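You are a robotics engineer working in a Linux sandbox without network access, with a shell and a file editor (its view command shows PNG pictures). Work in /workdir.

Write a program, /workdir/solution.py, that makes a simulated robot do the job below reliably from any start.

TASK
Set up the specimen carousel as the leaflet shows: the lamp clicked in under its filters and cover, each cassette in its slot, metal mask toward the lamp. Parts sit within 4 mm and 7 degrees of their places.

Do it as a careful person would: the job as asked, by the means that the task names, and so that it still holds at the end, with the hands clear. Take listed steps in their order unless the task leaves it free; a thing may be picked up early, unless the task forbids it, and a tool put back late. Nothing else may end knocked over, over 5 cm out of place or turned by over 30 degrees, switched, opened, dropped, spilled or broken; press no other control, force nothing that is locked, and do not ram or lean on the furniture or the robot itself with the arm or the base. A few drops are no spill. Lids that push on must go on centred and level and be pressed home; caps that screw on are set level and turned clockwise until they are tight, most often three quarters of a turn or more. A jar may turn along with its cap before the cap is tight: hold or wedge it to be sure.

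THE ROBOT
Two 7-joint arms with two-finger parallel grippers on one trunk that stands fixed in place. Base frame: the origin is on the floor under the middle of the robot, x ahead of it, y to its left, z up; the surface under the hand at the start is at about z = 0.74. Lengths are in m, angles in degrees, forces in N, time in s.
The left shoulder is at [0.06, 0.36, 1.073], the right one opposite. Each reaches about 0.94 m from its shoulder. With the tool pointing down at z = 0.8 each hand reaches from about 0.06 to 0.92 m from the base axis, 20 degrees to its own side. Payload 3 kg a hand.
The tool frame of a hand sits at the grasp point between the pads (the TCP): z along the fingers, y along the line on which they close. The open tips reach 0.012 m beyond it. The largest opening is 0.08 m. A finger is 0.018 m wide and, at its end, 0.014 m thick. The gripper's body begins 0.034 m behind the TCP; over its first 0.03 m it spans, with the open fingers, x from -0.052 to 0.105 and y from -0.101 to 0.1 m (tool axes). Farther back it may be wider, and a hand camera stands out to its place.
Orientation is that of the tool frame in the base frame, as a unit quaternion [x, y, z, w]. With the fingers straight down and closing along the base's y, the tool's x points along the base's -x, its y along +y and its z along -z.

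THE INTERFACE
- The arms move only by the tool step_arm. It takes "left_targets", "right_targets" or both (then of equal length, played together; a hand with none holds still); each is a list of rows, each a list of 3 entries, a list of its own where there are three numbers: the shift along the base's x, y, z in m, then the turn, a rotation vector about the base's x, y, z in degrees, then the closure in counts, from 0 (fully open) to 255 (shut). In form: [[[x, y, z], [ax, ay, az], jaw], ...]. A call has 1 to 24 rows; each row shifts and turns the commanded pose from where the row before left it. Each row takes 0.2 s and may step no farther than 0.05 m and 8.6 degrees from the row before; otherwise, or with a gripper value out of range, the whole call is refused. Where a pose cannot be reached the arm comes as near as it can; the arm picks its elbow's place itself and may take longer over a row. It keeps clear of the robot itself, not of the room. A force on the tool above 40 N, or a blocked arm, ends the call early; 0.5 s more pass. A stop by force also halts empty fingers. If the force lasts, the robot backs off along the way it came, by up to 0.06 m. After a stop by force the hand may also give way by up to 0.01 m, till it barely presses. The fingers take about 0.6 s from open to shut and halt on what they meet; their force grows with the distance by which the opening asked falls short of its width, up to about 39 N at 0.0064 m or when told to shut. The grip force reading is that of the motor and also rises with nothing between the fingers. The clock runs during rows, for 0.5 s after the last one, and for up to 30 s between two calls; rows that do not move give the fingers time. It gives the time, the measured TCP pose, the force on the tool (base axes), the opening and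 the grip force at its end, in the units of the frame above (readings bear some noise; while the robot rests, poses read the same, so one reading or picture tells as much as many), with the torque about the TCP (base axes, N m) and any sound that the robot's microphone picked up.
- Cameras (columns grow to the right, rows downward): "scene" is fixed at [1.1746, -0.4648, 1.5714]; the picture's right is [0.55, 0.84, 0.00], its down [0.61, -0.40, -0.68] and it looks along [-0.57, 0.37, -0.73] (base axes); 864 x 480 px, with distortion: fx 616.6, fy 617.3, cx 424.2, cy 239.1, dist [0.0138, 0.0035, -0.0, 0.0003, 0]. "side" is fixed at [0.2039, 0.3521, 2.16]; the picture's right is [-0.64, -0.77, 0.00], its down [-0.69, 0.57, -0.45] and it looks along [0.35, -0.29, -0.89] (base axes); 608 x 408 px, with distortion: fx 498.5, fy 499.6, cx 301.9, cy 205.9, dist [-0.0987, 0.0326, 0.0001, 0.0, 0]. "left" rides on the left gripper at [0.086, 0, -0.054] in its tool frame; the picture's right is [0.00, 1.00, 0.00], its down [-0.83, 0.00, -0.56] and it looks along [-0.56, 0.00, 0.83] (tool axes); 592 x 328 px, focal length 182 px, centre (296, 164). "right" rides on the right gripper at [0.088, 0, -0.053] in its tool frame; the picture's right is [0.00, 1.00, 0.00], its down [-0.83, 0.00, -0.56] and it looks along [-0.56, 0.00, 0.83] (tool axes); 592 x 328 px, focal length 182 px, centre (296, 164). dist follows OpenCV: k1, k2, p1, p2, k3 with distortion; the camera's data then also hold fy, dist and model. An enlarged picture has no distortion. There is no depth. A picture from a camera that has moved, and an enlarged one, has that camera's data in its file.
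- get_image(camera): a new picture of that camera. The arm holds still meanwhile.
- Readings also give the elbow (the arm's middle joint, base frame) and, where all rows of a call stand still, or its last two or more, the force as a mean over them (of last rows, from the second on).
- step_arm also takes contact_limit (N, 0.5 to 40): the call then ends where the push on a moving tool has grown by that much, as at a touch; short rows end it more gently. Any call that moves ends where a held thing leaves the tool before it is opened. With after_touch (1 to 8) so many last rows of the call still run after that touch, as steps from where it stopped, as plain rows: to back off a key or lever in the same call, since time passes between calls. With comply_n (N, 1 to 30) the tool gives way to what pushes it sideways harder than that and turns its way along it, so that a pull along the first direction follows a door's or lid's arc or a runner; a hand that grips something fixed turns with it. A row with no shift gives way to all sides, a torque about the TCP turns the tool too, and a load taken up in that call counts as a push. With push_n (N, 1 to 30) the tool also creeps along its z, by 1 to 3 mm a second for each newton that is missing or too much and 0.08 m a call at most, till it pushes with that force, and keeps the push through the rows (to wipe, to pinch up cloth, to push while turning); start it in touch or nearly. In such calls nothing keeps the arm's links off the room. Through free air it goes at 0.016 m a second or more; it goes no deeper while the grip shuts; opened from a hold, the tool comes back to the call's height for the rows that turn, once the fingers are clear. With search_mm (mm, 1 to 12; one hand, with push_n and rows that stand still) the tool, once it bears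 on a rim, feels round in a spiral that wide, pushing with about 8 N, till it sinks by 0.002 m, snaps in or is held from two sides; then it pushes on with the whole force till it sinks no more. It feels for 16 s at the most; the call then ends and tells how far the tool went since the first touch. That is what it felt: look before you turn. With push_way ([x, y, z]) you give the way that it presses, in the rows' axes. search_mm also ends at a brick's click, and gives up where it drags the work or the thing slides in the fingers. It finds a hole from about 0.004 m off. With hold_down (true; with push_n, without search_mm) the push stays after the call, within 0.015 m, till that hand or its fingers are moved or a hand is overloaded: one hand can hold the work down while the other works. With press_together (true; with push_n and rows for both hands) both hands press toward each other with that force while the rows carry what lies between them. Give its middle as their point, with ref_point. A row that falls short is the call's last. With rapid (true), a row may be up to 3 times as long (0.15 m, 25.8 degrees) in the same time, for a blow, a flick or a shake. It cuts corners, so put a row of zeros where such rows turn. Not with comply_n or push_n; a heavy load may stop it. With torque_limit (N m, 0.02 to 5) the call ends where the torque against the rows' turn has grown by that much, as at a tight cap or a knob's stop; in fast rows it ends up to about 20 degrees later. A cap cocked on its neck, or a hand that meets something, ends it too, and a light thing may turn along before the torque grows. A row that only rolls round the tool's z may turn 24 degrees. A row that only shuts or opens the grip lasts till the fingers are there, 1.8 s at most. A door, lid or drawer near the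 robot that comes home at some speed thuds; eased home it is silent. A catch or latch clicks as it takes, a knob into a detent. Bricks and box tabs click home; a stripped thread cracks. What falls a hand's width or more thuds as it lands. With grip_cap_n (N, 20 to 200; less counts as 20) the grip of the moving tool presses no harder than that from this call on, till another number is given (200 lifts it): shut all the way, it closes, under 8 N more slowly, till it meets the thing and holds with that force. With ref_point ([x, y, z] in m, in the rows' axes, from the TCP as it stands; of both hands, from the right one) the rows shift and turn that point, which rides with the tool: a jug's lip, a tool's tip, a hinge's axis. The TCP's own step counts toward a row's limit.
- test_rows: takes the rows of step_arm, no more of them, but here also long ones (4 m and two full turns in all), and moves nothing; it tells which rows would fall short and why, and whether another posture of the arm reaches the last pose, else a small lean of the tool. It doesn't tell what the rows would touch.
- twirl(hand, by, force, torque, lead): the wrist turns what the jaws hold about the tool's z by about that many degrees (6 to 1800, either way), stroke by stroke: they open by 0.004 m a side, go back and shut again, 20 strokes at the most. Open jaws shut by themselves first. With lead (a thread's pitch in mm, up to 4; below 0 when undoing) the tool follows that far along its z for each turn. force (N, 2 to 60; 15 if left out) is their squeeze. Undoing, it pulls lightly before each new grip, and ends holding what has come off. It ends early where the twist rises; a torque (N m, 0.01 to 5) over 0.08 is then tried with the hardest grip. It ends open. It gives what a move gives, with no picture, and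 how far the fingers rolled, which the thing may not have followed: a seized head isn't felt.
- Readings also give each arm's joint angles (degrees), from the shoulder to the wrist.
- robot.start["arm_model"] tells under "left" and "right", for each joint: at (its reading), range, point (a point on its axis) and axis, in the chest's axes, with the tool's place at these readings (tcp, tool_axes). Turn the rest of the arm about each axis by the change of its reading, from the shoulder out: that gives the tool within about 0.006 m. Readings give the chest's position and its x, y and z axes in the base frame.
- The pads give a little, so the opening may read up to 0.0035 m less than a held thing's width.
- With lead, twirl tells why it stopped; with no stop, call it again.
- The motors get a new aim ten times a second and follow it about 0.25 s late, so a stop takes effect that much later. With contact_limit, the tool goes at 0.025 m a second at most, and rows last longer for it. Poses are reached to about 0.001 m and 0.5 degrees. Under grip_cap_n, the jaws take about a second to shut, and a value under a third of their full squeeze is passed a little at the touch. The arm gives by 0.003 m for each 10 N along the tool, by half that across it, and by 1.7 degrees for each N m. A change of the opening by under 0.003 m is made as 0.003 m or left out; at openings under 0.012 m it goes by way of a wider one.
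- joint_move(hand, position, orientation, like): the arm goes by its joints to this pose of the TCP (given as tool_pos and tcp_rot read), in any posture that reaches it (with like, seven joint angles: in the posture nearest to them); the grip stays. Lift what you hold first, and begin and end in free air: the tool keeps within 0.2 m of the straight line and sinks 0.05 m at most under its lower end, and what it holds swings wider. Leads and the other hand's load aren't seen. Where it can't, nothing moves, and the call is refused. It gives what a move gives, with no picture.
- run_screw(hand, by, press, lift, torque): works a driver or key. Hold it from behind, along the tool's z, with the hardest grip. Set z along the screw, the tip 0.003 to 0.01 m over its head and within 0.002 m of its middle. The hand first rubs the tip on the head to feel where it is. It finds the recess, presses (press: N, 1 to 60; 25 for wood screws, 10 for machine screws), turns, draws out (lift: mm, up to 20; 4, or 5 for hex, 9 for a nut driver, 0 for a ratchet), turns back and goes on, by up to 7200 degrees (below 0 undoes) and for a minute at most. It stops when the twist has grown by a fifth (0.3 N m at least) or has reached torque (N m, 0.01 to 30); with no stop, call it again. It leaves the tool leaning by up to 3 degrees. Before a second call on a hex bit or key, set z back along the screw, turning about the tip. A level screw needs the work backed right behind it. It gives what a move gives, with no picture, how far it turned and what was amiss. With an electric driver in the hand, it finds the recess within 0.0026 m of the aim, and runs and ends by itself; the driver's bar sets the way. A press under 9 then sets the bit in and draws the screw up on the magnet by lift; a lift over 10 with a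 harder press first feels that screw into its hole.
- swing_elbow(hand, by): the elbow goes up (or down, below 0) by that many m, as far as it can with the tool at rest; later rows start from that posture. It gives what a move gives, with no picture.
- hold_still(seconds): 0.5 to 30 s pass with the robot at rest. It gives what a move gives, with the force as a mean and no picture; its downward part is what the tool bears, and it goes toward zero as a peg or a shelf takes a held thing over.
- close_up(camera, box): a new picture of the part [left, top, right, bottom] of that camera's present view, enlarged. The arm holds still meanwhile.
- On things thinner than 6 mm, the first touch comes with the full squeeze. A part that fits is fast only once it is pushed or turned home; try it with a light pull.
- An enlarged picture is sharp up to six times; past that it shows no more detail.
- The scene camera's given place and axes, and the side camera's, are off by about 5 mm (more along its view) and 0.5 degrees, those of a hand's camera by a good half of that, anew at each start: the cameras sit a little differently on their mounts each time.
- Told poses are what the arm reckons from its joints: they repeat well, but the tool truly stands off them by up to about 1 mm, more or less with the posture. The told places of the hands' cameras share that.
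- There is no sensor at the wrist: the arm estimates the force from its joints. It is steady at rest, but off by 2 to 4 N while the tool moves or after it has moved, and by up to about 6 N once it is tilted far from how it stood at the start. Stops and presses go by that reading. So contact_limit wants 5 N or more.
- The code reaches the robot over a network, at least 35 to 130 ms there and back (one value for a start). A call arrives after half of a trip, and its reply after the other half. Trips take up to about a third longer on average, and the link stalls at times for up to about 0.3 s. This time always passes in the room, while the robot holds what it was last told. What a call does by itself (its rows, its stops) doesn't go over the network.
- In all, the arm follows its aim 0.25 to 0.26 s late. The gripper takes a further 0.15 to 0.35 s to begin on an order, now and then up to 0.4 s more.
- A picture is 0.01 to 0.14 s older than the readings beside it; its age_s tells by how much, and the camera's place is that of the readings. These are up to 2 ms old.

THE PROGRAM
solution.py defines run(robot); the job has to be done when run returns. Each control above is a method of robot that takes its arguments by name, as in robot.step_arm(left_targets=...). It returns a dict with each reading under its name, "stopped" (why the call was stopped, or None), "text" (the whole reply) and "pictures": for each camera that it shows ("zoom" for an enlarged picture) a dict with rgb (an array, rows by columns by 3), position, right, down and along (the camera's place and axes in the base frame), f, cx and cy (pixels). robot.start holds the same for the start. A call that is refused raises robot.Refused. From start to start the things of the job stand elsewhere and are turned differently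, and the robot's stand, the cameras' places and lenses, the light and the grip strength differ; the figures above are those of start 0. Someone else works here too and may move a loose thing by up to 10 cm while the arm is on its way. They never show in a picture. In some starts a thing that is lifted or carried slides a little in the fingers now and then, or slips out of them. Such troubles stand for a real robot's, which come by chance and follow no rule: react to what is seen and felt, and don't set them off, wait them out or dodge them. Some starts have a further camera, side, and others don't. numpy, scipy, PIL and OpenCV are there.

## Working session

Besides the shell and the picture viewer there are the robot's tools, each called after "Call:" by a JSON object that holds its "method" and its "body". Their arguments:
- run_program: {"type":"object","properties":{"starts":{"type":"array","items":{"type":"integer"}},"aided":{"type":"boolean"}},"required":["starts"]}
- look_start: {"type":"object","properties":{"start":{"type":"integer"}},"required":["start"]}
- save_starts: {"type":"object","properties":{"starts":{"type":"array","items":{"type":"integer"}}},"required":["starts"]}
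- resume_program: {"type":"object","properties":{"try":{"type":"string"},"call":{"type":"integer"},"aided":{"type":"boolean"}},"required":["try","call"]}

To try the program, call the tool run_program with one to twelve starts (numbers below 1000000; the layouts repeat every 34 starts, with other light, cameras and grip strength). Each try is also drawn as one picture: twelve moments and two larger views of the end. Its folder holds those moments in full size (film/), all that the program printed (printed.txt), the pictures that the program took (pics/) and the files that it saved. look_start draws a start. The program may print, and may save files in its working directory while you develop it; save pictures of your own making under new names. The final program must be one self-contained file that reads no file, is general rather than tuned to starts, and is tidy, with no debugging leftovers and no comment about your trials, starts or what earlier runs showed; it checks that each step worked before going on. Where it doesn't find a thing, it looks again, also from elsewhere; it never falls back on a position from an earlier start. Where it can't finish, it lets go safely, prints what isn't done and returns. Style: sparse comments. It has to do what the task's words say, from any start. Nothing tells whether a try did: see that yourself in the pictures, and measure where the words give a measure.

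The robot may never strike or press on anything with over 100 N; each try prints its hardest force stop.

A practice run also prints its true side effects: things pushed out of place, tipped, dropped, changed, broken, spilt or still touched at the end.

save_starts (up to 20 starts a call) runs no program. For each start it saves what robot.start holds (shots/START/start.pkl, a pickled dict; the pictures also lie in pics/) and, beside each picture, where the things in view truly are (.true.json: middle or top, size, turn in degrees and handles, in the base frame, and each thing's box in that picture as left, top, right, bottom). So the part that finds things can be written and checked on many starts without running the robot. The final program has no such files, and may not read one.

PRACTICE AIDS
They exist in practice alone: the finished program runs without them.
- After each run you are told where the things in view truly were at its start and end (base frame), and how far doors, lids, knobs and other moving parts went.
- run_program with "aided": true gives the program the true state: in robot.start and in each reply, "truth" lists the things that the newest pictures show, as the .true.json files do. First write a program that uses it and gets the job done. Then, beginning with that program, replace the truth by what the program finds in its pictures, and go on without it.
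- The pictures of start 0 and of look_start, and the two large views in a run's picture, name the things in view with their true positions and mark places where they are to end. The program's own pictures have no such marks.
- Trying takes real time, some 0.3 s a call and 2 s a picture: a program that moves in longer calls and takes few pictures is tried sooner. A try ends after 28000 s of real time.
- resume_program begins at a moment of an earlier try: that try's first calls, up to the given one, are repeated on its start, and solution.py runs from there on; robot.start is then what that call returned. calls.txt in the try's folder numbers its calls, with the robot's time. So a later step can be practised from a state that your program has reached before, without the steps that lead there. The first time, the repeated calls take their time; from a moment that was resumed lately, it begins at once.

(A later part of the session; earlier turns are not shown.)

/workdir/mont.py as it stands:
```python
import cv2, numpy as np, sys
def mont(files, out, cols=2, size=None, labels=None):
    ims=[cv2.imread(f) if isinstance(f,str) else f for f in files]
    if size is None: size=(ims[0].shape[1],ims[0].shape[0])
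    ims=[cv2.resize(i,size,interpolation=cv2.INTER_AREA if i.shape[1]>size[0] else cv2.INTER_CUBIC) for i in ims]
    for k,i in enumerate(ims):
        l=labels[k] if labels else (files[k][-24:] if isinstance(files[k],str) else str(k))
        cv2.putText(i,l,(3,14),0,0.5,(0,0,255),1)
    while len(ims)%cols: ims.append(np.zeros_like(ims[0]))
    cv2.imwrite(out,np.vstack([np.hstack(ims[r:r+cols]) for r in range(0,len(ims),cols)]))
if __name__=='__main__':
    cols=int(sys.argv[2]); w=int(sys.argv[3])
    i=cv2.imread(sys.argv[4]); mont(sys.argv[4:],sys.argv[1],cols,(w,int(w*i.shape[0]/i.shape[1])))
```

Call:
{"method": "run_program", "body": {"starts": [342,376,410,444,347,343], "aided": true}}

```text
start 342: the program ran to its end; ended at 2091 s after 1561 calls; force stops 0; side effects: none; picture: runs/056_start342/film.png
truly, at the start (base frame, m): specimen carousel middle [0.68, -0.092, 0.769], turned -167.0 degrees; panel cassette middle [0.494, 0.223, 0.76], turned 94.0 degrees; swatch cassette middle [0.657, 0.164, 0.756], turned 144.0 degrees; swatch cassette middle [0.756, 0.139, 0.754], turned -131.0 degrees; swatch cassette middle [0.526, 0.276, 0.756], turned 159.0 degrees; swatch cassette middle [0.484, 0.031, 0.746], turned -101.0 degrees; swatch cassette middle [0.55, 0.092, 0.753], turned 156.0 degrees; swatch cassette middle [0.628, 0.214, 0.765], turned 34.0 degrees; swatch cassette middle [0.645, 0.047, 0.758], turned 16.0 degrees; swatch cassette middle [0.791, 0.251, 0.75], turned 55.0 degrees; narrow filter middle [0.66, -0.315, 0.792], turned 52.0 degrees; wide filter middle [0.693, -0.407, 0.801], turned 88.0 degrees; lamp cover middle [0.547, -0.307, 0.759], turned 78.0 degrees; xenon lamp middle [0.588, -0.403, 0.791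], turned 88.0 degrees; parts tray middle [0.62, -0.349, 0.749], turned 88.0 degrees; leaflet middle [0.364, -0.427, 0.873], turned 89.0 degrees
truly, at the end (base frame, m): specimen carousel middle [0.609, -0.111, 0.769], turned -168.0 degrees; panel cassette middle [0.568, -0.048, 0.83], turned 32.0 degrees; swatch cassette middle [0.537, -0.089, 0.83], turned 72.0 degrees; swatch cassette middle [0.539, -0.141, 0.83], turned 112.0 degrees; swatch cassette middle [0.574, -0.179, 0.83], turned 152.0 degrees; swatch cassette middle [0.625, -0.186, 0.83], turned -167.0 degrees; swatch cassette middle [0.668, -0.159, 0.83], turned -128.0 degrees; swatch cassette middle [0.684, -0.109, 0.83], turned -88.0 degrees; swatch cassette middle [0.664, -0.061, 0.83], turned -48.0 degrees; swatch cassette middle [0.618, -0.037, 0.83], turned -8.0 degrees; narrow filter middle [0.609, -0.112, 0.829], turned 64.0 degrees; wide filter middle [0.609, -0.112, 0.831], turned 101.0 degrees; lamp cover middle [0.609, -0.113, 0.893], turned 102.0 degrees; leaflet middle [0.364, -0.427, 0.873], turned 89.0 degrees
sim 2091 real 8296 cpu 153 troubles 3 ALL IN PLACE

start 376: the program ran to its end; ended at 1075 s after 894 calls; force stops 0; side effects: none; picture: runs/056_start376/film.png
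truly, at the start (base frame, m): specimen carousel middle [0.68, -0.093, 0.769], turned -167.0 degrees; panel cassette middle [0.494, 0.223, 0.76], turned 94.0 degrees; swatch cassette middle [0.657, 0.164, 0.756], turned 144.0 degrees; swatch cassette middle [0.757, 0.138, 0.754], turned -131.0 degrees; swatch cassette middle [0.526, 0.276, 0.756], turned 159.0 degrees; swatch cassette middle [0.484, 0.031, 0.746], turned -101.0 degrees; swatch cassette middle [0.55, 0.092, 0.753], turned 156.0 degrees; swatch cassette middle [0.629, 0.214, 0.765], turned 34.0 degrees; swatch cassette middle [0.645, 0.047, 0.758], turned 16.0 degrees; swatch cassette middle [0.791, 0.251, 0.75], turned 55.0 degrees; narrow filter middle [0.659, -0.315, 0.792], turned 52.0 degrees; wide filter middle [0.693, -0.407, 0.801], turned 88.0 degrees; lamp cover middle [0.547, -0.308, 0.759], turned 78.0 degrees; xenon lamp middle [0.588, -0.403, 0.791], turned 88.0 degrees; parts tray middle [0.62, -0.349, 0.749], turned 88.0 degrees; leaflet middle [0.364, -0.427, 0.873], turned 89.0 degrees
truly, at the end (base frame, m): specimen carousel middle [0.679, -0.094, 0.769], turned -166.0 degrees; panel cassette middle [0.637, -0.033, 0.83], turned 34.0 degrees; swatch cassette middle [0.606, -0.074, 0.83], turned 74.0 degrees; swatch cassette middle [0.611, -0.126, 0.83], turned 114.0 degrees; swatch cassette middle [0.647, -0.163, 0.83], turned 154.0 degrees; swatch cassette middle [0.698, -0.169, 0.83], turned -166.0 degrees; swatch cassette middle [0.741, -0.14, 0.83], turned -126.0 degrees; swatch cassette middle [0.755, -0.09, 0.83], turned -86.0 degrees; swatch cassette middle [0.734, -0.043, 0.83], turned -46.0 degrees; swatch cassette middle [0.688, -0.019, 0.83], turned -6.0 degrees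; narrow filter middle [0.679, -0.095, 0.829], turned 55.0 degrees; wide filter middle [0.68, -0.095, 0.831], turned 83.0 degrees; lamp cover middle [0.68, -0.096, 0.893], turned 79.0 degrees; leaflet middle [0.364, -0.427, 0.873], turned 89.0 degrees
sim 1075 real 1693 cpu 100 troubles 0 ALL IN PLACE

start 410: the program ran to its end; ended at 1435 s after 1223 calls; force stops 0; side effects: none; picture: runs/056_start410/film.png
truly, at the start (base frame, m): specimen carousel middle [0.68, -0.093, 0.769], turned -167.0 degrees; panel cassette middle [0.494, 0.223, 0.76], turned 94.0 degrees; swatch cassette middle [0.657, 0.164, 0.756], turned 144.0 degrees; swatch cassette middle [0.757, 0.138, 0.754], turned -131.0 degrees; swatch cassette middle [0.526, 0.276, 0.756], turned 159.0 degrees; swatch cassette middle [0.484, 0.031, 0.746], turned -101.0 degrees; swatch cassette middle [0.55, 0.092, 0.753], turned 156.0 degrees; swatch cassette middle [0.629, 0.214, 0.765], turned 34.0 degrees; swatch cassette middle [0.645, 0.047, 0.758], turned 16.0 degrees; swatch cassette middle [0.791, 0.251, 0.75], turned 55.0 degrees; narrow filter middle [0.659, -0.315, 0.792], turned 52.0 degrees; wide filter middle [0.693, -0.407, 0.801], turned 88.0 degrees; lamp cover middle [0.547, -0.308, 0.759], turned 78.0 degrees; xenon lamp middle [0.588, -0.403, 0.791], turned 88.0 degrees; parts tray middle [0.615, 0.16, 0.75], turned 78.0 degrees; teal t-shirt middle [0.571, 0.396, 0.771], its own corners (two of the hem, then the upper outer ends) [[0.56, 0.428, 0.749], [0.554, 0.402, 0.741], [0.486, 0.335, 0.741], [0.672, 0.423, 0.742]], the middle of its top edge [0.588, 0.352, 0.742], 22% lying open
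truly, at the end (base frame, m): specimen carousel middle [0.68, -0.093, 0.769], turned -167.0 degrees; panel cassette middle [0.639, -0.031, 0.83], turned 33.0 degrees; swatch cassette middle [0.607, -0.073, 0.83], turned 73.0 degrees; swatch cassette middle [0.61, -0.124, 0.83], turned 113.0 degrees; swatch cassette middle [0.646, -0.162, 0.83], turned 153.0 degrees; swatch cassette middle [0.697, -0.168, 0.83], turned -167.0 degrees; swatch cassette middle [0.741, -0.14, 0.83], turned -127.0 degrees; swatch cassette middle [0.755, -0.089, 0.83], turned -87.0 degrees; swatch cassette middle [0.735, -0.042, 0.83], turned -47.0 degrees; swatch cassette middle [0.689, -0.019, 0.83], turned -7.0 degrees; narrow filter middle [0.68, -0.094, 0.829], turned 62.0 degrees; wide filter middle [0.68, -0.094, 0.831], turned 112.0 degrees; lamp cover middle [0.68, -0.094, 0.893], turned 87.0 degrees; leaflet middle [0.364, -0.427, 0.873], turned 89.0 degrees
sim 1435 real 2997 cpu 124 troubles 5 ALL IN PLACE

start 444: the program ran to its end; ended at 1011 s after 867 calls; force stops 0; side effects: none; picture: runs/056_start444/film.png
truly, at the start (base frame, m): specimen carousel middle [0.68, -0.093, 0.769], turned -167.0 degrees; panel cassette middle [0.494, 0.223, 0.76], turned 94.0 degrees; swatch cassette middle [0.657, 0.164, 0.756], turned 144.0 degrees; swatch cassette middle [0.757, 0.138, 0.754], turned -131.0 degrees; swatch cassette middle [0.526, 0.276, 0.756], turned 159.0 degrees; swatch cassette middle [0.484, 0.031, 0.746], turned -101.0 degrees; swatch cassette middle [0.55, 0.092, 0.753], turned 156.0 degrees; swatch cassette middle [0.629, 0.214, 0.765], turned 34.0 degrees; swatch cassette middle [0.645, 0.047, 0.758], turned 16.0 degrees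; swatch cassette middle [0.791, 0.251, 0.75], turned 55.0 degrees; narrow filter middle [0.659, -0.315, 0.792], turned 52.0 degrees; wide filter middle [0.693, -0.407, 0.801], turned 88.0 degrees; lamp cover middle [0.547, -0.308, 0.759], turned 78.0 degrees; xenon lamp middle [0.588, -0.403, 0.791], turned 88.0 degrees; parts tray middle [0.62, -0.349, 0.749], turned 88.0 degrees; parts tray middle [0.615, 0.16, 0.75], turned 78.0 degrees
truly, at the end (base frame, m): specimen carousel middle [0.68, -0.095, 0.769], turned -166.0 degrees; panel cassette middle [0.638, -0.034, 0.83], turned 34.0 degrees; swatch cassette middle [0.607, -0.076, 0.83], turned 74.0 degrees; swatch cassette middle [0.611, -0.127, 0.83], turned 113.0 degrees; swatch cassette middle [0.646, -0.165, 0.83], turned 154.0 degrees; swatch cassette middle [0.698, -0.171, 0.83], turned -166.0 degrees; swatch cassette middle [0.741, -0.141, 0.83], turned -126.0 degrees; swatch cassette middle [0.756, -0.092, 0.83], turned -87.0 degrees; swatch cassette middle [0.734, -0.044, 0.83], turned -46.0 degrees; swatch cassette middle [0.688, -0.022, 0.83], turned -6.0 degrees; narrow filter middle [0.68, -0.097, 0.829], turned 64.0 degrees; wide filter middle [0.681, -0.097, 0.831], turned 132.0 degrees; lamp cover middle [0.681, -0.098, 0.893], turned 128.0 degrees; leaflet middle [0.364, -0.427, 0.873], turned 89.0 degrees; teal t-shirt middle [0.58, 0.401, 0.78], its own corners (two of the hem, then the upper outer ends) [[0.557, 0.426, 0.744], [0.552, 0.401, 0.741], [0.558, 0.372, 0.847], [0.673, 0.407, 0.742]], the middle of its top edge [0.556, 0.331, 0.754], 18% lying open
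sim 1010 real 1431 cpu 112 troubles 0 ALL IN PLACE

start 347: the program ran to its end; ended at 2034 s after 2029 calls; force stops 0; side effects: gs tee was pushed out of place; picture: runs/056_start347/film.png
truly, at the start (base frame, m): specimen carousel middle [0.638, 0.089, 0.769], turned 12.0 degrees; panel cassette middle [0.772, -0.121, 0.759], turned 71.0 degrees; swatch cassette middle [0.776, -0.187, 0.754], turned 32.0 degrees; swatch cassette middle [0.562, -0.103, 0.764], turned -173.0 degrees; swatch cassette middle [0.662, -0.278, 0.757], turned 1.0 degrees; swatch cassette middle [0.59, -0.206, 0.751], turned -160.0 degrees; swatch cassette middle [0.483, -0.137, 0.752], turned 119.0 degrees; swatch cassette middle [0.669, -0.241, 0.76], turned -9.0 degrees; swatch cassette middle [0.643, -0.124, 0.757], turned -84.0 degrees; swatch cassette middle [0.538, -0.294, 0.754], turned -46.0 degrees; narrow filter middle [0.669, 0.345, 0.792], turned -111.0 degrees; wide filter middle [0.535, 0.386, 0.801], turned -87.0 degrees; lamp cover middle [0.716, 0.265, 0.759], turned 38.0 degrees; xenon lamp middle [0.639, 0.392, 0.791], turned -87.0 degrees; teal t-shirt middle [0.679, -0.396, 0.771], its own corners (two of the hem, then the upper outer ends) [[0.69, -0.428, 0.749], [0.697, -0.402, 0.741], [0.764, -0.337, 0.741], [0.579, -0.423, 0.742]], the middle of its top edge [0.661, -0.352, 0.742], 22% lying open; parts tray middle [0.635, -0.16, 0.75], turned -90.0 degrees
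truly, at the end (base frame, m): specimen carousel middle [0.638, 0.089, 0.769], turned 12.0 degrees; swatch cassette middle [0.713, 0.065, 0.83], turned -108.0 degrees; swatch cassette middle [0.708, 0.118, 0.83], turned -68.0 degrees; swatch cassette middle [0.674, 0.157, 0.83], turned -28.0 degrees; swatch cassette middle [0.623, 0.165, 0.83], turned 12.0 degrees; swatch cassette middle [0.578, 0.137, 0.83], turned 52.0 degrees; swatch cassette middle [0.562, 0.088, 0.83], turned 92.0 degrees; swatch cassette middle [0.641, -0.122, 0.756], turned -85.0 degrees; swatch cassette middle [0.628, 0.015, 0.83], turned 172.0 degrees; narrow filter middle [0.638, 0.091, 0.829], turned -132.0 degrees; wide filter middle [0.638, 0.09, 0.831], turned -101.0 degrees; lamp cover middle [0.638, 0.089, 0.893], turned 36.0 degrees
sim 2034 real 2558 cpu 479 troubles 14 OFF: red 3.6mm 4deg, pink 187.5mm 143deg

start 343: the program ran to its end; ended at 1221 s after 1090 calls; force stops 0; side effects: none; picture: runs/056_start343/film.png
truly, at the start (base frame, m): specimen carousel middle [0.725, -0.055, 0.769], turned -90.0 degrees; panel cassette middle [0.763, -0.264, 0.761], turned 67.0 degrees; swatch cassette middle [0.781, -0.217, 0.753], turned -161.0 degrees; swatch cassette middle [0.65, -0.235, 0.801], turned -90.0 degrees; swatch cassette middle [0.727, -0.391, 0.765], turned -159.0 degrees; swatch cassette middle [0.876, -0.211, 0.752], turned -175.0 degrees; swatch cassette middle [0.739, -0.442, 0.757], turned -130.0 degrees; swatch cassette middle [0.685, -0.351, 0.755], turned -14.0 degrees; swatch cassette middle [0.842, -0.326, 0.76], turned 111.0 degrees; swatch cassette middle [0.589, -0.425, 0.752], turned 29.0 degrees; narrow filter middle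 [0.783, 0.078, 0.787], turned 13.0 degrees; wide filter middle [0.559, 0.226, 0.796], turned -100.0 degrees; lamp cover middle [0.776, 0.235, 0.759], turned -87.0 degrees; xenon lamp middle [0.742, 0.29, 0.791], turned -88.0 degrees; parts tray middle [0.714, 0.234, 0.749], turned -88.0 degrees; leaflet middle [0.981, 0.21, 0.873], turned -92.0 degrees
truly, at the end (base frame, m): specimen carousel middle [0.725, -0.055, 0.769], turned -90.0 degrees; panel cassette middle [0.654, -0.081, 0.83], turned 110.0 degrees; swatch cassette middle [0.689, -0.121, 0.83], turned 150.0 degrees; swatch cassette middle [0.738, -0.128, 0.83], turned -170.0 degrees; swatch cassette middle [0.784, -0.103, 0.83], turned -130.0 degrees; swatch cassette middle [0.802, -0.055, 0.83], turned -90.0 degrees; swatch cassette middle [0.784, -0.007, 0.83], turned -50.0 degrees; swatch cassette middle [0.74, 0.019, 0.83], turned -10.0 degrees; swatch cassette middle [0.688, 0.011, 0.83], turned 30.0 degrees; swatch cassette middle [0.655, -0.029, 0.83], turned 69.0 degrees; narrow filter middle [0.726, -0.054, 0.829], turned -5.0 degrees; wide filter middle [0.726, -0.055, 0.831], turned -118.0 degrees; lamp cover middle [0.725, -0.055, 0.893], turned -111.0 degrees; xenon lamp middle [0.726, -0.055, 0.83], turned -108.0 degrees
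sim 1220 real 1214 cpu 199 troubles 0 ALL IN PLACE
```

```bash
cd /workdir && grep -v "^ *$" runs/056_start347/log.txt | cut -c1-200 | grep -n -i -E "trouble|MOVE|strip|untangle|cloth|tug" | head -120
```

```text
1:  72.6 stock  cloth 20
3:  72.6 MOVE #93 lamp []
4: 106.5   2 sight lamp s0.68 q0.58/0.58 n101 moved 0.8 0.4 err [ 0.8 -1.   0.5] tilt 0.1/0 
6: 110.5   3 sight lamp s0.76 q0.60/0.55 n204 moved 0.4 0.6 err [ 0.8 -0.5  0.4] tilt 0.6/0 
8: 117.4   4 sight_load lamp s0.51 q0.26/0.26 n96 moved 0.6 0.3 err [ 0.2 -0.6  0.9] tilt 0.8/0 
9: 120.1   5 sight_load lamp s0.31 q0.24/0.24 n96 moved 0.7 0.5 err [ 0.5 -0.2  0.7] tilt 0.5/1 
11: 122.7   6 sight_load lamp s0.36 q0.22/0.22 n83 moved 0.3 0.2 err [ 0.7 -0.7  0.3] tilt 0.2/1 
13: 123.7   7 sight_load lamp s0.25 q0.22/0.22 n81 moved 0.2 0.2 err [-0.2 -0.4  0.3] tilt 0.5/1 
17: 131.9   8 gauge lamp s0.23 q0.56/0.56 n84 moved 1.2 1.7 err [0.  0.2 1.2] tilt 1.7/0 
18: 131.9 MOVE #119 narrow filter []
19: 136.1   9 sight narrow s0.53 q0.51/0.51 n184 moved 1.6 0.5 err [ 0.3 -1.   2.4] tilt 0.4/0 
21: 139.9   10 sight narrow s0.65 q0.50/0.44 n368 moved 0.2 0.3 err [ 0.2 -1.3  2.4] tilt 0.2/0 
23: 146.8   11 sight_load narrow s0.36 q0.22/0.22 n177 moved 0.7 0.5 err [ 0.4 -0.5  1.4] tilt 0.6/0 
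24: 149.5   12 sight_load narrow s0.49 q0.27/0.27 n175 moved 0.7 0.6 err [ 0.  -1.5  1.6] tilt 0.5/0 
26: 155.3   13 sight_load narrow s0.28 q0.30/0.30 n177 moved 0.4 0.2 err [-1.3 -1.8  1. ] tilt 0.3/0 
28: 156.4   14 sight_load narrow s0.32 q0.27/0.27 n174 moved 0.1 0.0 err [-0.7 -0.9  1.7] tilt 0.1/0 
32: 164.0   15 gauge narrow s0.34 q0.58/0.58 n184 moved 2.5 0.4 err [-0.8 -1.3  2.7] tilt 0.4/0 
33: 164.0 MOVE #145 wide filter []
34: 167.7   16 sight wide s0.63 q0.53/0.53 n263 moved 0.8 0.5 err [ 0.1 -0.3  1.2] tilt 0.1/0 
36: 170.6   17 sight wide s0.68 q0.50/0.44 n526 moved 0.1 0.0 err [ 0.1 -0.2  1.2] tilt 0.1/0 
38: 177.7   18 sight_load wide s0.28 q0.21/0.21 n253 moved 0.6 0.1 err [0.9 0.2 0. ] tilt 0.2/0 
39: 180.6   19 sight_load wide s0.38 q0.26/0.26 n254 moved 0.4 0.2 err [ 0.1  0.  -0. ] tilt 0.1/0 
41: 186.6   20 sight_load wide s0.22 q0.23/0.23 n252 moved 0.7 0.3 err [-0.1 -1.1  0.4] tilt 0.4/0 
43: 187.7   21 sight_load wide s0.23 q0.20/0.20 n253 moved 0.3 0.4 err [ 0.2 -0.4  0.9] tilt 0.6/1 
47: 194.7   22 gauge wide s0.29 q0.60/0.60 n271 moved 1.1 0.1 err [ 0.3 -0.1  0.4] tilt 0.1/0 
48: 194.7 MOVE #171 cover []
49: 198.6   23 sight cover s0.85 q0.67/0.67 n89 moved 0.6 1.6 err [0.8 0.2 0.1] tilt 0.7/0 
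51: 201.5   24 sight cover s0.88 q0.61/0.49 n188 moved 0.2 1.1 err [0.8 0.3 0.1] tilt 0.7/0 
53: 208.2   25 sight_load cover s0.48 q0.03/0.03 n57 moved 0.1 0.0 err [ 0.6 -0.5 -0. ] tilt 0.7/0 
54: 210.5   26 sight_load cover s0.41 q0.07/0.07 n77 moved 0.6 0.0 err [ 0.6  0.9 -0.2] tilt 0.2/1 
56: 213.2   27 sight_load cover s0.36 q0.09/0.09 n68 moved 0.1 0.0 err [ 0.2 -0.  -0.3] tilt 0.4/0 
58: 214.2   28 sight_load cover s0.37 q0.10/0.10 n66 moved 0.4 0.0 err [ 0.2  0.4 -0.5] tilt 0.2/1 
62: 221.1   29 gauge cover s0.24 q0.43/0.43 n89 moved 1.5 1.0 err [ 0.6  0.6 -1.3] tilt 1.0/0 
63: 221.1 MOVE #197 green cassette []
64: 227.4   30 sight green s0.72 q0.71/0.71 n204 moved 0.9 1.1 err [ 0.4 -1.2  0.9] tilt 90.6/89 yaw 0.5 
66: 231.2   31 sight green s0.84 q0.72/0.67 n394 moved 0.4 0.2 err [ 0.4 -1.6  0.8] tilt 90.4/89 yaw 0.5 
68: 238.3   32 sight_load green s0.60 q0.60/0.60 n182 moved 0.8 0.9 err [ 0.  -0.8  0.9] tilt 89.7/90 yaw 0.5 
69: 250.0   33 sight_load green s0.59 q0.44/0.42 n363 moved 1.7 0.2 err [ 0.4 -1.3  0.5] tilt 49.8/50 yaw -0.4 
70: 251.2   34 sight_load green s0.59 q0.46/0.40 n361 moved 0.9 0.2 err [ 0.5 -0.8  0.5] tilt 49.9/50 yaw -0.5 
72: 257.7   35 sight_load green s0.76 q0.50/0.47 n373 moved 0.8 0.1 err [ 0.4 -0.5 -0.2] tilt 49.8/50 yaw 0.0 
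74: 265.8   36 sight_load green s0.55 q0.52/0.52 n174 moved 1.2 0.2 err [-0.5 -0.7 -0.7] tilt 0.6/1 yaw -0.1 
76: 268.4   37 sight_load green s0.55 q0.49/0.49 n175 moved 0.6 0.2 err [-0.9 -0.  -0.3] tilt 1.0/1 yaw -0.2 
78: 269.6   38 sight_load green s0.55 q0.54/0.54 n175 moved 0.4 0.5 err [-0.2 -0.5 -0.4] tilt 1.0/1 yaw 0.3 
82: 277.6   39 gauge green s0.52 q0.43/0.43 n202 moved 0.7 0.3 err [-0.2 -0.1 -0.2] tilt 0.3/0 yaw -0.0 
83: 277.6 MOVE #244 red cassette []
84: 277.6 MOVE #244 black cassette ['red cassette']
85: 282.1   40 sight black s0.71 q0.70/0.70 n181 moved 0.6 0.9 err [ 0.1  0.1 -0.8] tilt 99.1/99 yaw -0.2 
87: 286.6   41 sight black s0.81 q0.71/0.66 n368 moved 0.2 0.2 err [ 0.1  0.2 -0.5] tilt 99.3/99 yaw -0.3 
89: 293.8   42 sight_load black s0.63 q0.48/0.48 n167 moved 0.5 0.1 err [-0.3  0.3  0.6] tilt 99.4/99 yaw -0.3 
90: 298.0   43 sight_load black s0.74 q0.43/0.43 n174 moved 0.5 0.2 err [-0.6  0.2 -0.1] tilt 90.0/90 yaw -0.2 
91: 305.5   44 sight black s0.72 q0.59/0.59 n187 moved 2.6 1.2 err [ 0.3 -0.3  0.4] tilt 89.2/89 yaw 0.4 
93: 313.3   45 sight red s0.76 q0.68/0.68 n193 moved 1.0 0.8 err [ 0.  -0.4  0. ] tilt 95.9/95 yaw 0.4 
94: 313.3   46 recheck rack s0.19 q0.29/0.29 n177 moved 0.0 0.0  UNSURE
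95: 341.6 stock  cloth 20
96: 346.3   48 sight red s0.75 q0.74/0.74 n171 moved 0.6 0.8 err [-0.   0.2  0.1] tilt 95.2/95 yaw 0.3 
97: 346.3   49 recheck rack s0.47 q0.25/0.25 n280 moved 0.0 0.0  UNSURE
99: 350.0   50 sight red s0.87 q0.76/0.73 n352 moved 0.3 0.4 err [0.1 0.4 0.3] tilt 95.1/95 yaw 0.3 
101: 357.0   51 sight_load red s0.71 q0.59/0.59 n180 moved 0.4 0.2 err [-0.3 -0.   0.6] tilt 95.0/95 yaw 0.2 
102: 369.3   52 sight_load red s0.69 q0.39/0.46 n356 moved 1.2 0.6 err [ 0.3 -0.3  0.1] tilt 52.7/52 yaw 0.2 
103: 370.5   53 sight_load red s0.74 q0.41/0.44 n351 moved 0.6 0.1 err [-0.  -0.5 -0.2] tilt 52.6/52 yaw 0.2 
105: 376.6   54 sight_load red s0.83 q0.48/0.53 n341 moved 0.8 0.4 err [ 0.3 -0.3 -0.4] tilt 52.7/52 yaw 0.3 
107: 388.6   55 sight_load red s0.59 q0.46/0.46 n168 moved 0.7 0.4 err [-0.6  0.3 -0.7] tilt 0.9/1 yaw 0.4 
109: 394.2   56 sight_load red s0.54 q0.52/0.52 n168 moved 0.2 0.2 err [-0.1  0.2 -0. ] tilt 1.0/1 yaw 0.1 
111: 395.1   57 sight_load red s0.54 q0.55/0.55 n172 moved 0.5 0.4 err [ 0.1 -0.3 -0. ] tilt 1.1/1 yaw -0.2 
115: 402.7   58 gauge red s0.47 q0.46/0.46 n202 moved 0.3 0.3 err [-0.1  0.5 -0.2] tilt 0.3/0 yaw 0.1 
116: 402.7 MOVE #360 black cassette []
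117: 408.0   59 sight black s0.74 q0.62/0.62 n187 moved 0.7 0.8 err [ 0.   0.5 -0. ] tilt 88.7/89 yaw 0.4 
119: 411.4   60 sight black s0.86 q0.64/0.60 n373 moved 0.1 0.1 err [-0.1  0.5 -0. ] tilt 88.8/89 yaw 0.4 
121: 418.2   61 sight_load black s0.71 q0.42/0.42 n180 moved 0.4 0.5 err [-0.9  1.1  0.6] tilt 88.9/89 yaw 0.0 
122: 430.9   62 sight_load black s0.75 q0.42/0.43 n367 moved 2.2 3.1 err [-0.3 -0.2  0.5] tilt 42.6/42 yaw 0.0 
123: 432.1   63 sight_load black s0.76 q0.45/0.47 n361 moved 0.6 0.1 err [-0.1 -0.7  0.2] tilt 42.5/42 yaw 0.0 
125: 438.4   64 sight_load black s0.78 q0.47/0.49 n348 moved 0.9 0.5 err [ 0.  -0.4  0.2] tilt 42.5/42 yaw 0.2 
127: 450.2   65 sight_load black s0.37 q0.50/0.50 n173 moved 4.3 2.9 err [-0.3  0.1  0.3] tilt 3.5/3 yaw 0.2 
129: 455.9   66 sight_load black s0.25 q0.54/0.54 n175 moved 0.6 0.3 err [-0.4  0.1  0.2] tilt 0.8/1 yaw 0.0 
131: 456.9   67 sight_load black s0.25 q0.57/0.57 n175 moved 0.1 0.2 err [ 0.2 -0.4  0.1] tilt 0.8/1 yaw 0.2 
135: 465.4   68 gauge black s0.28 q0.51/0.51 n202 moved 0.4 0.2 err [ 0.6 -0.2 -0.1] tilt 0.2/0 yaw -0.0 
136: 465.4 MOVE #409 orange cassette []
137: 471.2   69 sight orange s0.75 q0.65/0.65 n186 moved 0.3 1.2 err [ 0.1 -0.3  0.8] tilt 82.4/82 yaw 0.3 
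139: 475.5   70 sight orange s0.86 q0.67/0.65 n372 moved 0.3 0.2 err [ 0.  -0.4  1.1] tilt 82.3/82 yaw 0.2 
141: 482.6   71 sight_load orange s0.67 q0.49/0.49 n180 moved 0.3 0.3 err [-0.  -0.9  0.9] tilt 82.3/82 yaw 0.3 
142: 491.8   72 sight_load orange s0.60 q0.34/0.29 n362 moved 1.0 0.2 err [0.1 0.5 0. ] tilt 45.2/45 yaw -0.3 
143: 493.1   73 sight_load orange s0.62 q0.36/0.31 n359 moved 0.7 0.1 err [ 0.1  0.6 -0.4] tilt 45.0/45 yaw -0.4 
145: 499.2   74 sight_load orange s0.80 q0.48/0.51 n357 moved 0.7 0.3 err [ 0.6 -0.5  0.2] tilt 44.8/45 yaw -0.3 
147: 507.8   75 sight_load orange s0.53 q0.39/0.39 n168 moved 0.7 0.4 err [-0.1 -0.5 -0.7] tilt 0.5/1 yaw 0.5 
149: 510.4   76 sight_load orange s0.52 q0.43/0.43 n167 moved 0.4 0.4 err [ 0.6 -1.2  0. ] tilt 1.1/1 yaw -0.4 
151: 511.4   77 sight_load orange s0.57 q0.50/0.50 n168 moved 0.5 0.2 err [ 0.4 -0.9 -0.2] tilt 0.4/1 yaw 0.2 
155: 518.7   78 gauge orange s0.57 q0.49/0.49 n202 moved 0.5 0.5 err [ 0.1 -0.2 -0.1] tilt 0.5/0 yaw -0.1 
156: 518.7 MOVE #455 purple cassette []
157: 526.3   79 sight purple s0.76 q0.69/0.69 n186 moved 1.2 1.0 err [ 0.4 -0.6  0.6] tilt 90.3/89 yaw -0.1 
159: 530.4   80 sight purple s0.88 q0.72/0.70 n372 moved 0.2 0.9 err [ 0.3 -0.6  0.8] tilt 90.0/89 yaw -0.0 
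161: 537.5   81 sight_load purple s0.70 q0.56/0.56 n179 moved 0.5 0.2 err [-0.2 -0.4  1.3] tilt 89.7/89 yaw -0.0 
162: 546.2   82 sight_load purple s0.71 q0.38/0.40 n361 moved 1.4 0.4 err [0.4 0.2 1. ] tilt 45.1/45 yaw -0.0 
163: 547.5   83 sight_load purple s0.70 q0.41/0.39 n338 moved 0.7 0.8 err [ 0.5 -0.2  0.9] tilt 45.9/45 yaw 0.1 
165: 553.8   84 sight_load purple s0.82 q0.49/0.51 n357 moved 0.5 1.2 err [0.2 0.2 0.4] tilt 44.9/45 yaw -0.2 
167: 564.8   85 sight_load purple s0.57 q0.36/0.36 n175 moved 2.7 1.7 err [-0.2 -0.7  0.5] tilt 2.6/3 yaw 1.0 
169: 570.5   86 sight_load purple s0.57 q0.45/0.45 n173 moved 0.2 0.4 err [0.5 0.1 0.1] tilt 0.7/1 yaw -0.3 
171: 571.5   87 sight_load purple s0.57 q0.44/0.44 n175 moved 0.3 0.1 err [ 0.1 -0.   0.1] tilt 0.9/1 yaw -0.3 
175: 579.3   88 gauge purple s0.58 q0.45/0.45 n202 moved 0.3 0.5 err [-0.5 -0.9  0.1] tilt 0.5/0 yaw -0.1 
176: 579.3 MOVE #501 yellow cassette []
177: 579.3 MOVE #501 blue cassette ['yellow cassette']
178: 587.9   89 sight blue s0.72 q0.73/0.73 n181 moved 0.8 0.5 err [ 0.1 -0.9  0.8] tilt 80.0/80 yaw 0.5 
180: 591.9   90 sight blue s0.83 q0.77/0.74 n361 moved 0.1 0.1 err [ 0.1 -0.8  0.9] tilt 80.1/80 yaw 0.4 
182: 599.0   91 sight_load blue s0.68 q0.67/0.67 n175 moved 0.5 0.5 err [-0.4 -0.3  0.6] tilt 80.1/80 yaw -0.2 
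183: 600.9   92 sight_load blue s0.70 q0.46/0.46 n175 moved 0.8 0.4 err [ 0.7 -0.4  0.5] tilt 90.1/90 yaw -0.4 
184: 608.2   93 sight blue s0.76 q0.59/0.59 n181 moved 2.7 0.6 err [ 0.3 -0.3  0.2] tilt 89.5/89 yaw 0.1 
186: 612.2   94 sight yellow s0.68 q0.69/0.69 n171 moved 0.9 179.7 err [ 0.5 -0.4  1.4] tilt 89.9/90 yaw -0.0 
188: 616.5   95 sight yellow s0.77 q0.69/0.64 n352 moved 0.2 0.3 err [ 0.5 -0.3  1.2] tilt 89.6/90 yaw -0.1 
191: 629.8     trails_cloth True
194: 679.7     trails_cloth False
195: 679.7   96 sight_load yellow s0.65 q0.47/0.47 n180 moved 1.9 0.9 err [ 0.5 -0.2  1.1] tilt 135.3/135 yaw -0.1 
196: 693.4   97 sight_load yellow s0.69 q0.40/0.45 n361 moved 1.9 0.3 err [ 0.   0.1 -0.4] tilt 47.9/48 yaw -0.3 
197: 694.6   98 sight_load yellow s0.64 q0.38/0.35 n361 moved 0.3 0.1 err [-0.2  0.2 -0.6] tilt 47.8/48 yaw -0.3 
199: 700.9   99 sight_load yellow s0.78 q0.54/0.52 n341 moved 0.9 0.6 err [ 0.5  0.1 -0.5] tilt 47.8/48 yaw 0.1 
201: 711.5   100 sight_load yellow s0.53 q0.57/0.57 n175 moved 2.3 0.6 err [ 0.  -0.7  0.6] tilt 0.7/1 yaw 0.3 
203: 716.9   101 sight_load yellow s0.52 q0.62/0.62 n175 moved 0.5 0.1 err [ 0.2 -0.4  0.9] tilt 0.6/1 yaw 0.3 
205: 717.8   102 sight_load yellow s0.52 q0.60/0.60 n175 moved 0.4 0.1 err [ 0.4 -0.6  0.6] tilt 1.0/1 yaw -0.1 
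209: 725.8   103 gauge yellow s0.61 q0.55/0.55 n202 moved 0.5 0.5 err [-0.3 -0.3  0.3] tilt 0.4/0 yaw 0.0 
210: 725.8 MOVE #595 teal cassette []
211: 743.3   104 recheck pink s0.48 q0.21/0.26 n721 moved 0.0 0.0 err [ 2.3 -1.7  0.5] tilt 90.1/90 yaw 1.3 UNSURE
212: 743.3 stock  cloth 15
```

View /workdir/runs/056_start347/film.png

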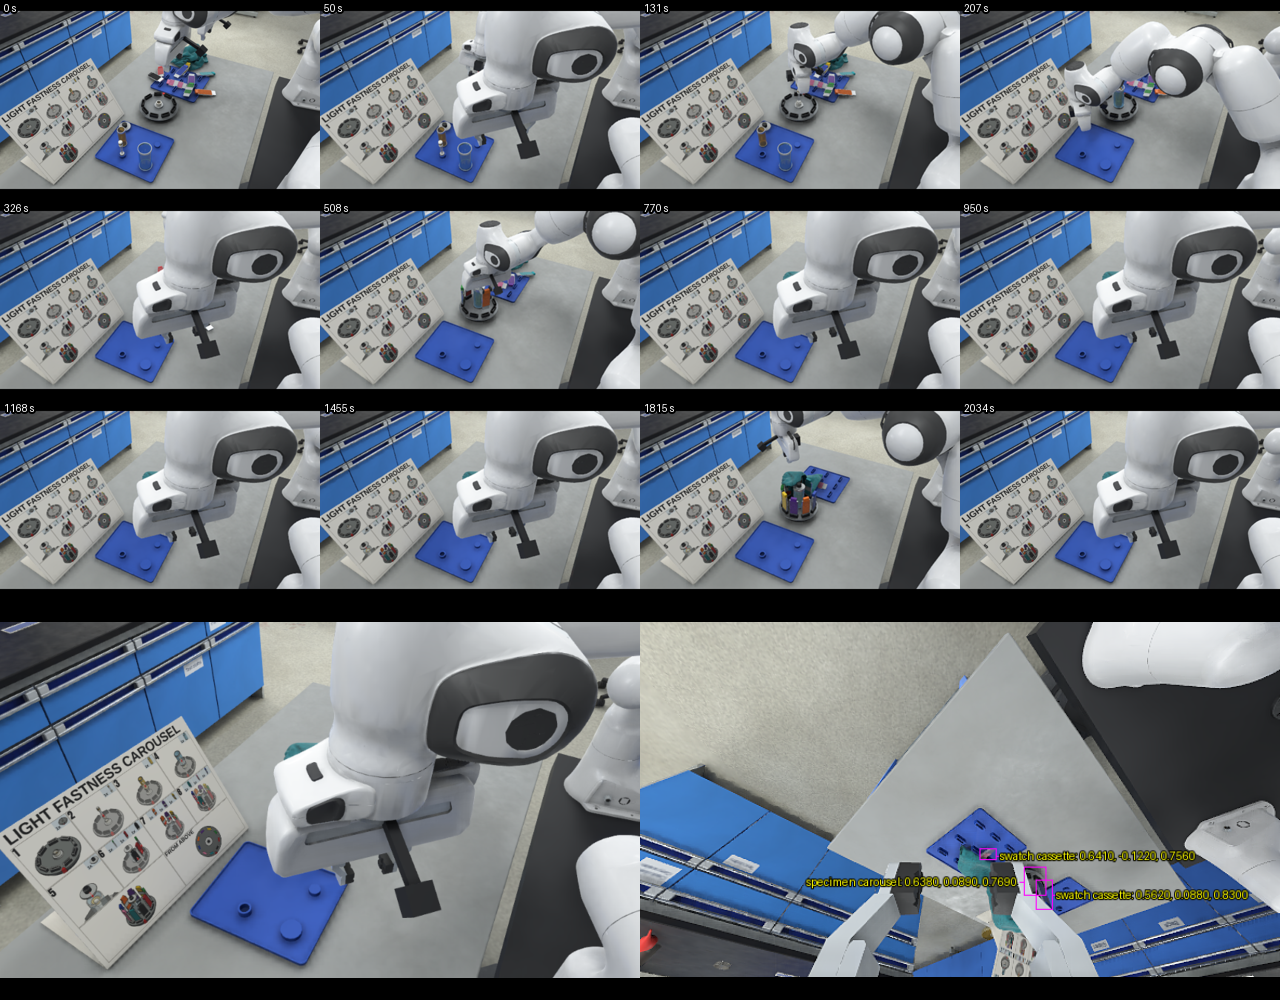

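```bash
cd /workdir && sed -n 186,196p runs/056_start347/log.txt | cut -c1-220; sed -n 1,40p rec.py; ls runs/056_start347/pics | wc -l; sed -n 515,575p runs/056_start347/calls.txt | cut -c1-130
```

```text
 612.2   94 sight yellow s0.68 q0.69/0.69 n171 moved 0.9 179.7 err [ 0.5 -0.4  1.4] tilt 89.9/90 yaw -0.0 
 612.2   close_on #527 right yellow cassette cost 0.5 w 38 open 49 tip [ 6.8  0.  51.8] z [9.7 0.  2.6]
 616.5   95 sight yellow s0.77 q0.69/0.64 n352 moved 0.2 0.3 err [ 0.5 -0.3  1.2] tilt 89.6/90 yaw -0.1 
 620.8     grasp right 37.4/37.5 True
 620.8     way_out [0. 0. 8.] [-8.6  8.3  0. ]
 629.8     trails_cloth True
 657.9     shake left
 668.1     shake left
 679.7     trails_cloth False
 679.7   96 sight_load yellow s0.65 q0.47/0.47 n180 moved 1.9 0.9 err [ 0.5 -0.2  1.1] tilt 135.3/135 yaw -0.1 
 693.4   97 sight_load yellow s0.69 q0.40/0.45 n361 moved 1.9 0.3 err [ 0.   0.1 -0.4] tilt 47.9/48 yaw -0.3 
import sys,glob,pickle
from lib import *
from mont import mont
np.set_printoptions(precision=2,suppress=True,linewidth=170)
SHAPES={'carousel':carousel_shape,'leaflet':leaflet_shape,'rack':rack_shape,'lamp':lamp_shape,'cover':cover_shape,'narrow filter':lambda:filter_shape('amber',16.4,95),'wide filter':lambda:filter_shape('sky',25.5,113)}
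_c={}
def part(name,P):
    if name not in _c: _c[name]=SHAPES[name]() if name in SHAPES else cassette_shape(name.split()[0])
    p=Part(name,_c[name])
    if P is not None: p.place(P); p.pose=P
    return p
class Cam: pass
def rundir(r): return (glob.glob('/workdir/runs/%s'%r) or sorted(glob.glob('/workdir/runs/%s*'%r)))[-1]
def load(r,n):
    d=pickle.load(open(n if isinstance(n,str) else glob.glob(rundir(r)+'/rec/%03d_*'%n)[0],'rb')); V=[]; cams={}
    for v in d['views']:
        c=cams.setdefault(v['cam'],Cam()); c.name,c.offset,c.gain=v['cam'],v['offset'],v['gain']
        w=View(cv2.imdecode(v['png'],1),v['told'],v['f'],v['centre'],c,v['blockers'],1); w.shrink=v['shrink']; V.append(w)
    d['V']=V; d['part']=part(d['name'],d['pose']); d['K']=[part(*k) for k in d['known']]; return d
def draw(v,items,known=join(),z=1.5):
    im=cv2.resize(np.clip(v.rgb*v.camera.gain,0,255).astype(np.uint8)[...,::-1],None,fx=z,fy=z,interpolation=cv2.INTER_CUBIC)
    for sh,P in items:
        p,n,pa=outline(sh,P,v,known)
        if not len(p): continue
        m,g,gr=edges_near(v,p,n,pa,0.001)
        for u,gg,mm in zip(v.project(p),g,m):
            c=tuple(np.int32(np.round((u+0.5)*z-0.5)).tolist()); cv2.circle(im,c,1,(0,255,0) if gg>0.3 and abs(mm)<0.0007 else (0,0,255),-1)
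    return im
if __name__=='__main__':
    ims=[];lab=[]
    for a in sys.argv[2:]:
        d=load(sys.argv[1],int(a))
        for v in d['V']:
            items=[(d['part'].shape,d['pose'])]+[(k.shape,k.pose) for k in d['K'] if d['tag']=='stock' or k.name=='carousel']
            ims.append(draw(v,items,join() if d['tag']=='stock' else join(*[k.boxes for k in d['K'] if k.name!='carousel']),1 if d['tag']=='stock' else 1.2)); lab.append(a+' '+d['tag']+' '+v.camera.name)
    if d['tag']=='stock': mont(ims[:8],'v/a.png',2,(880,320),lab[:8])
    else: mont(ims,'v/a.png',2 if len(ims)<5 else 3,(710,394) if len(ims)<5 else (532,295),lab)
2466
515 600.9 s joint_move
516 601.0 s close_up
517 602.3 s step_arm
518 603.6 s step_arm
519 605.0 s step_arm
520 606.2 s step_arm
521 607.3 s step_arm
522 608.2 s step_arm
523 608.3 s close_up
524 610.4 s step_arm
525 612.2 s joint_move
526 612.2 s close_up
527 612.3 s close_up
528 614.0 s step_arm
529 616.5 s step_arm
530 616.6 s close_up
531 617.5 s step_arm
532 619.5 s step_arm
533 620.8 s step_arm
534 621.8 s step_arm
535 623.0 s step_arm
536 624.5 s step_arm
537 625.9 s step_arm
538 627.3 s step_arm
539 629.8 s joint_move
540 629.9 s close_up
541 633.3 s step_arm
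542 634.5 s step_arm
543 636.4 s joint_move
544 638.0 s joint_move
545 642.6 s step_arm
546 644.6 s step_arm
547 649.9 s step_arm
548 651.5 s step_arm
549 651.6 s close_up
550 657.9 s step_arm
551 657.9 s close_up
552 668.1 s step_arm
553 669.6 s step_arm
554 670.6 s joint_move
555 672.9 s joint_move
556 675.1 s joint_move
557 677.1 s step_arm
558 679.7 s joint_move
559 679.8 s close_up
560 679.8 s close_up
561 682.6 s joint_move
562 685.4 s joint_move
563 688.2 s joint_move
564 689.3 s step_arm
565 691.4 s joint_move
566 693.4 s joint_move
567 693.4 s close_up
568 693.5 s close_up
569 694.6 s step_arm
570 694.7 s close_up
571 694.7 s close_up
572 695.6 s step_arm
573 697.0 s step_arm
574 698.2 s step_arm
575 699.3 s step_arm
```

```bash
cd /workdir && ls runs/056_start347/pics | grep png | grep -E "^0?(54[0-9]|55[0-9]|56[0-9]|57[0-9]|59[0-9]|60[0-5])_" ; python3 mont.py v/a.png 3 520 $(ls runs/056_start347/pics/*.png | grep -E "/0?(540|549|551|559|560|567|568|570|571)_")
```

```text
543_zoom.png
547_zoom.png
548_zoom.png
550_zoom.png
557_zoom.png
559_zoom.png
566_zoom.png
569_zoom.png
570_zoom.png
573_zoom.png
593_zoom.png
596_zoom.png
604_zoom.png
605_zoom.png
```

View /workdir/v/a.png

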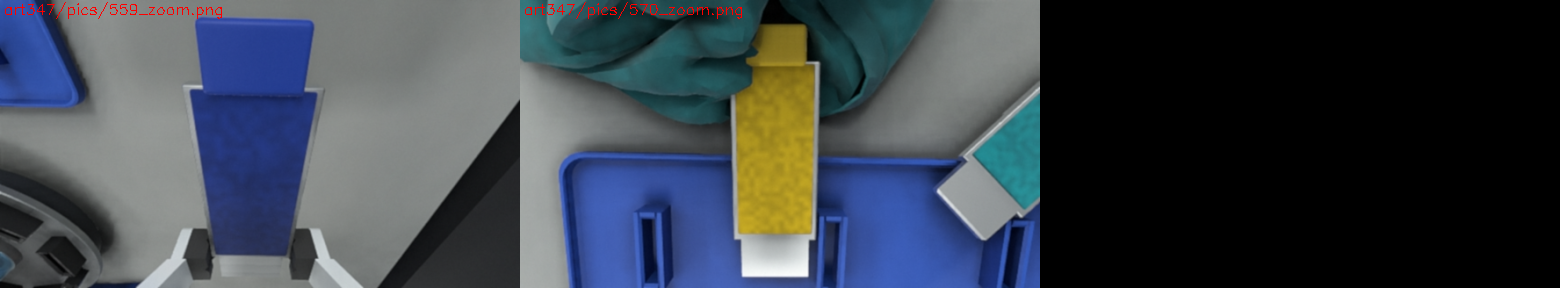

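```bash
cd /workdir && F=$(ls runs/056_start347/pics/*.png | grep -E "/(58[0-9]|59[0-9]|60[0-9]|61[0-9])_"); echo $F | tr ' ' '\n' | xargs -n1 basename | tr '\n' ' '; python3 mont.py v/a.png 3 440 $F
```

```text
584_zoom.png 593_zoom.png 596_zoom.png 604_zoom.png 605_zoom.png 613_zoom.png 614_zoom.png 616_zoom.png 617_zoom.png 
```

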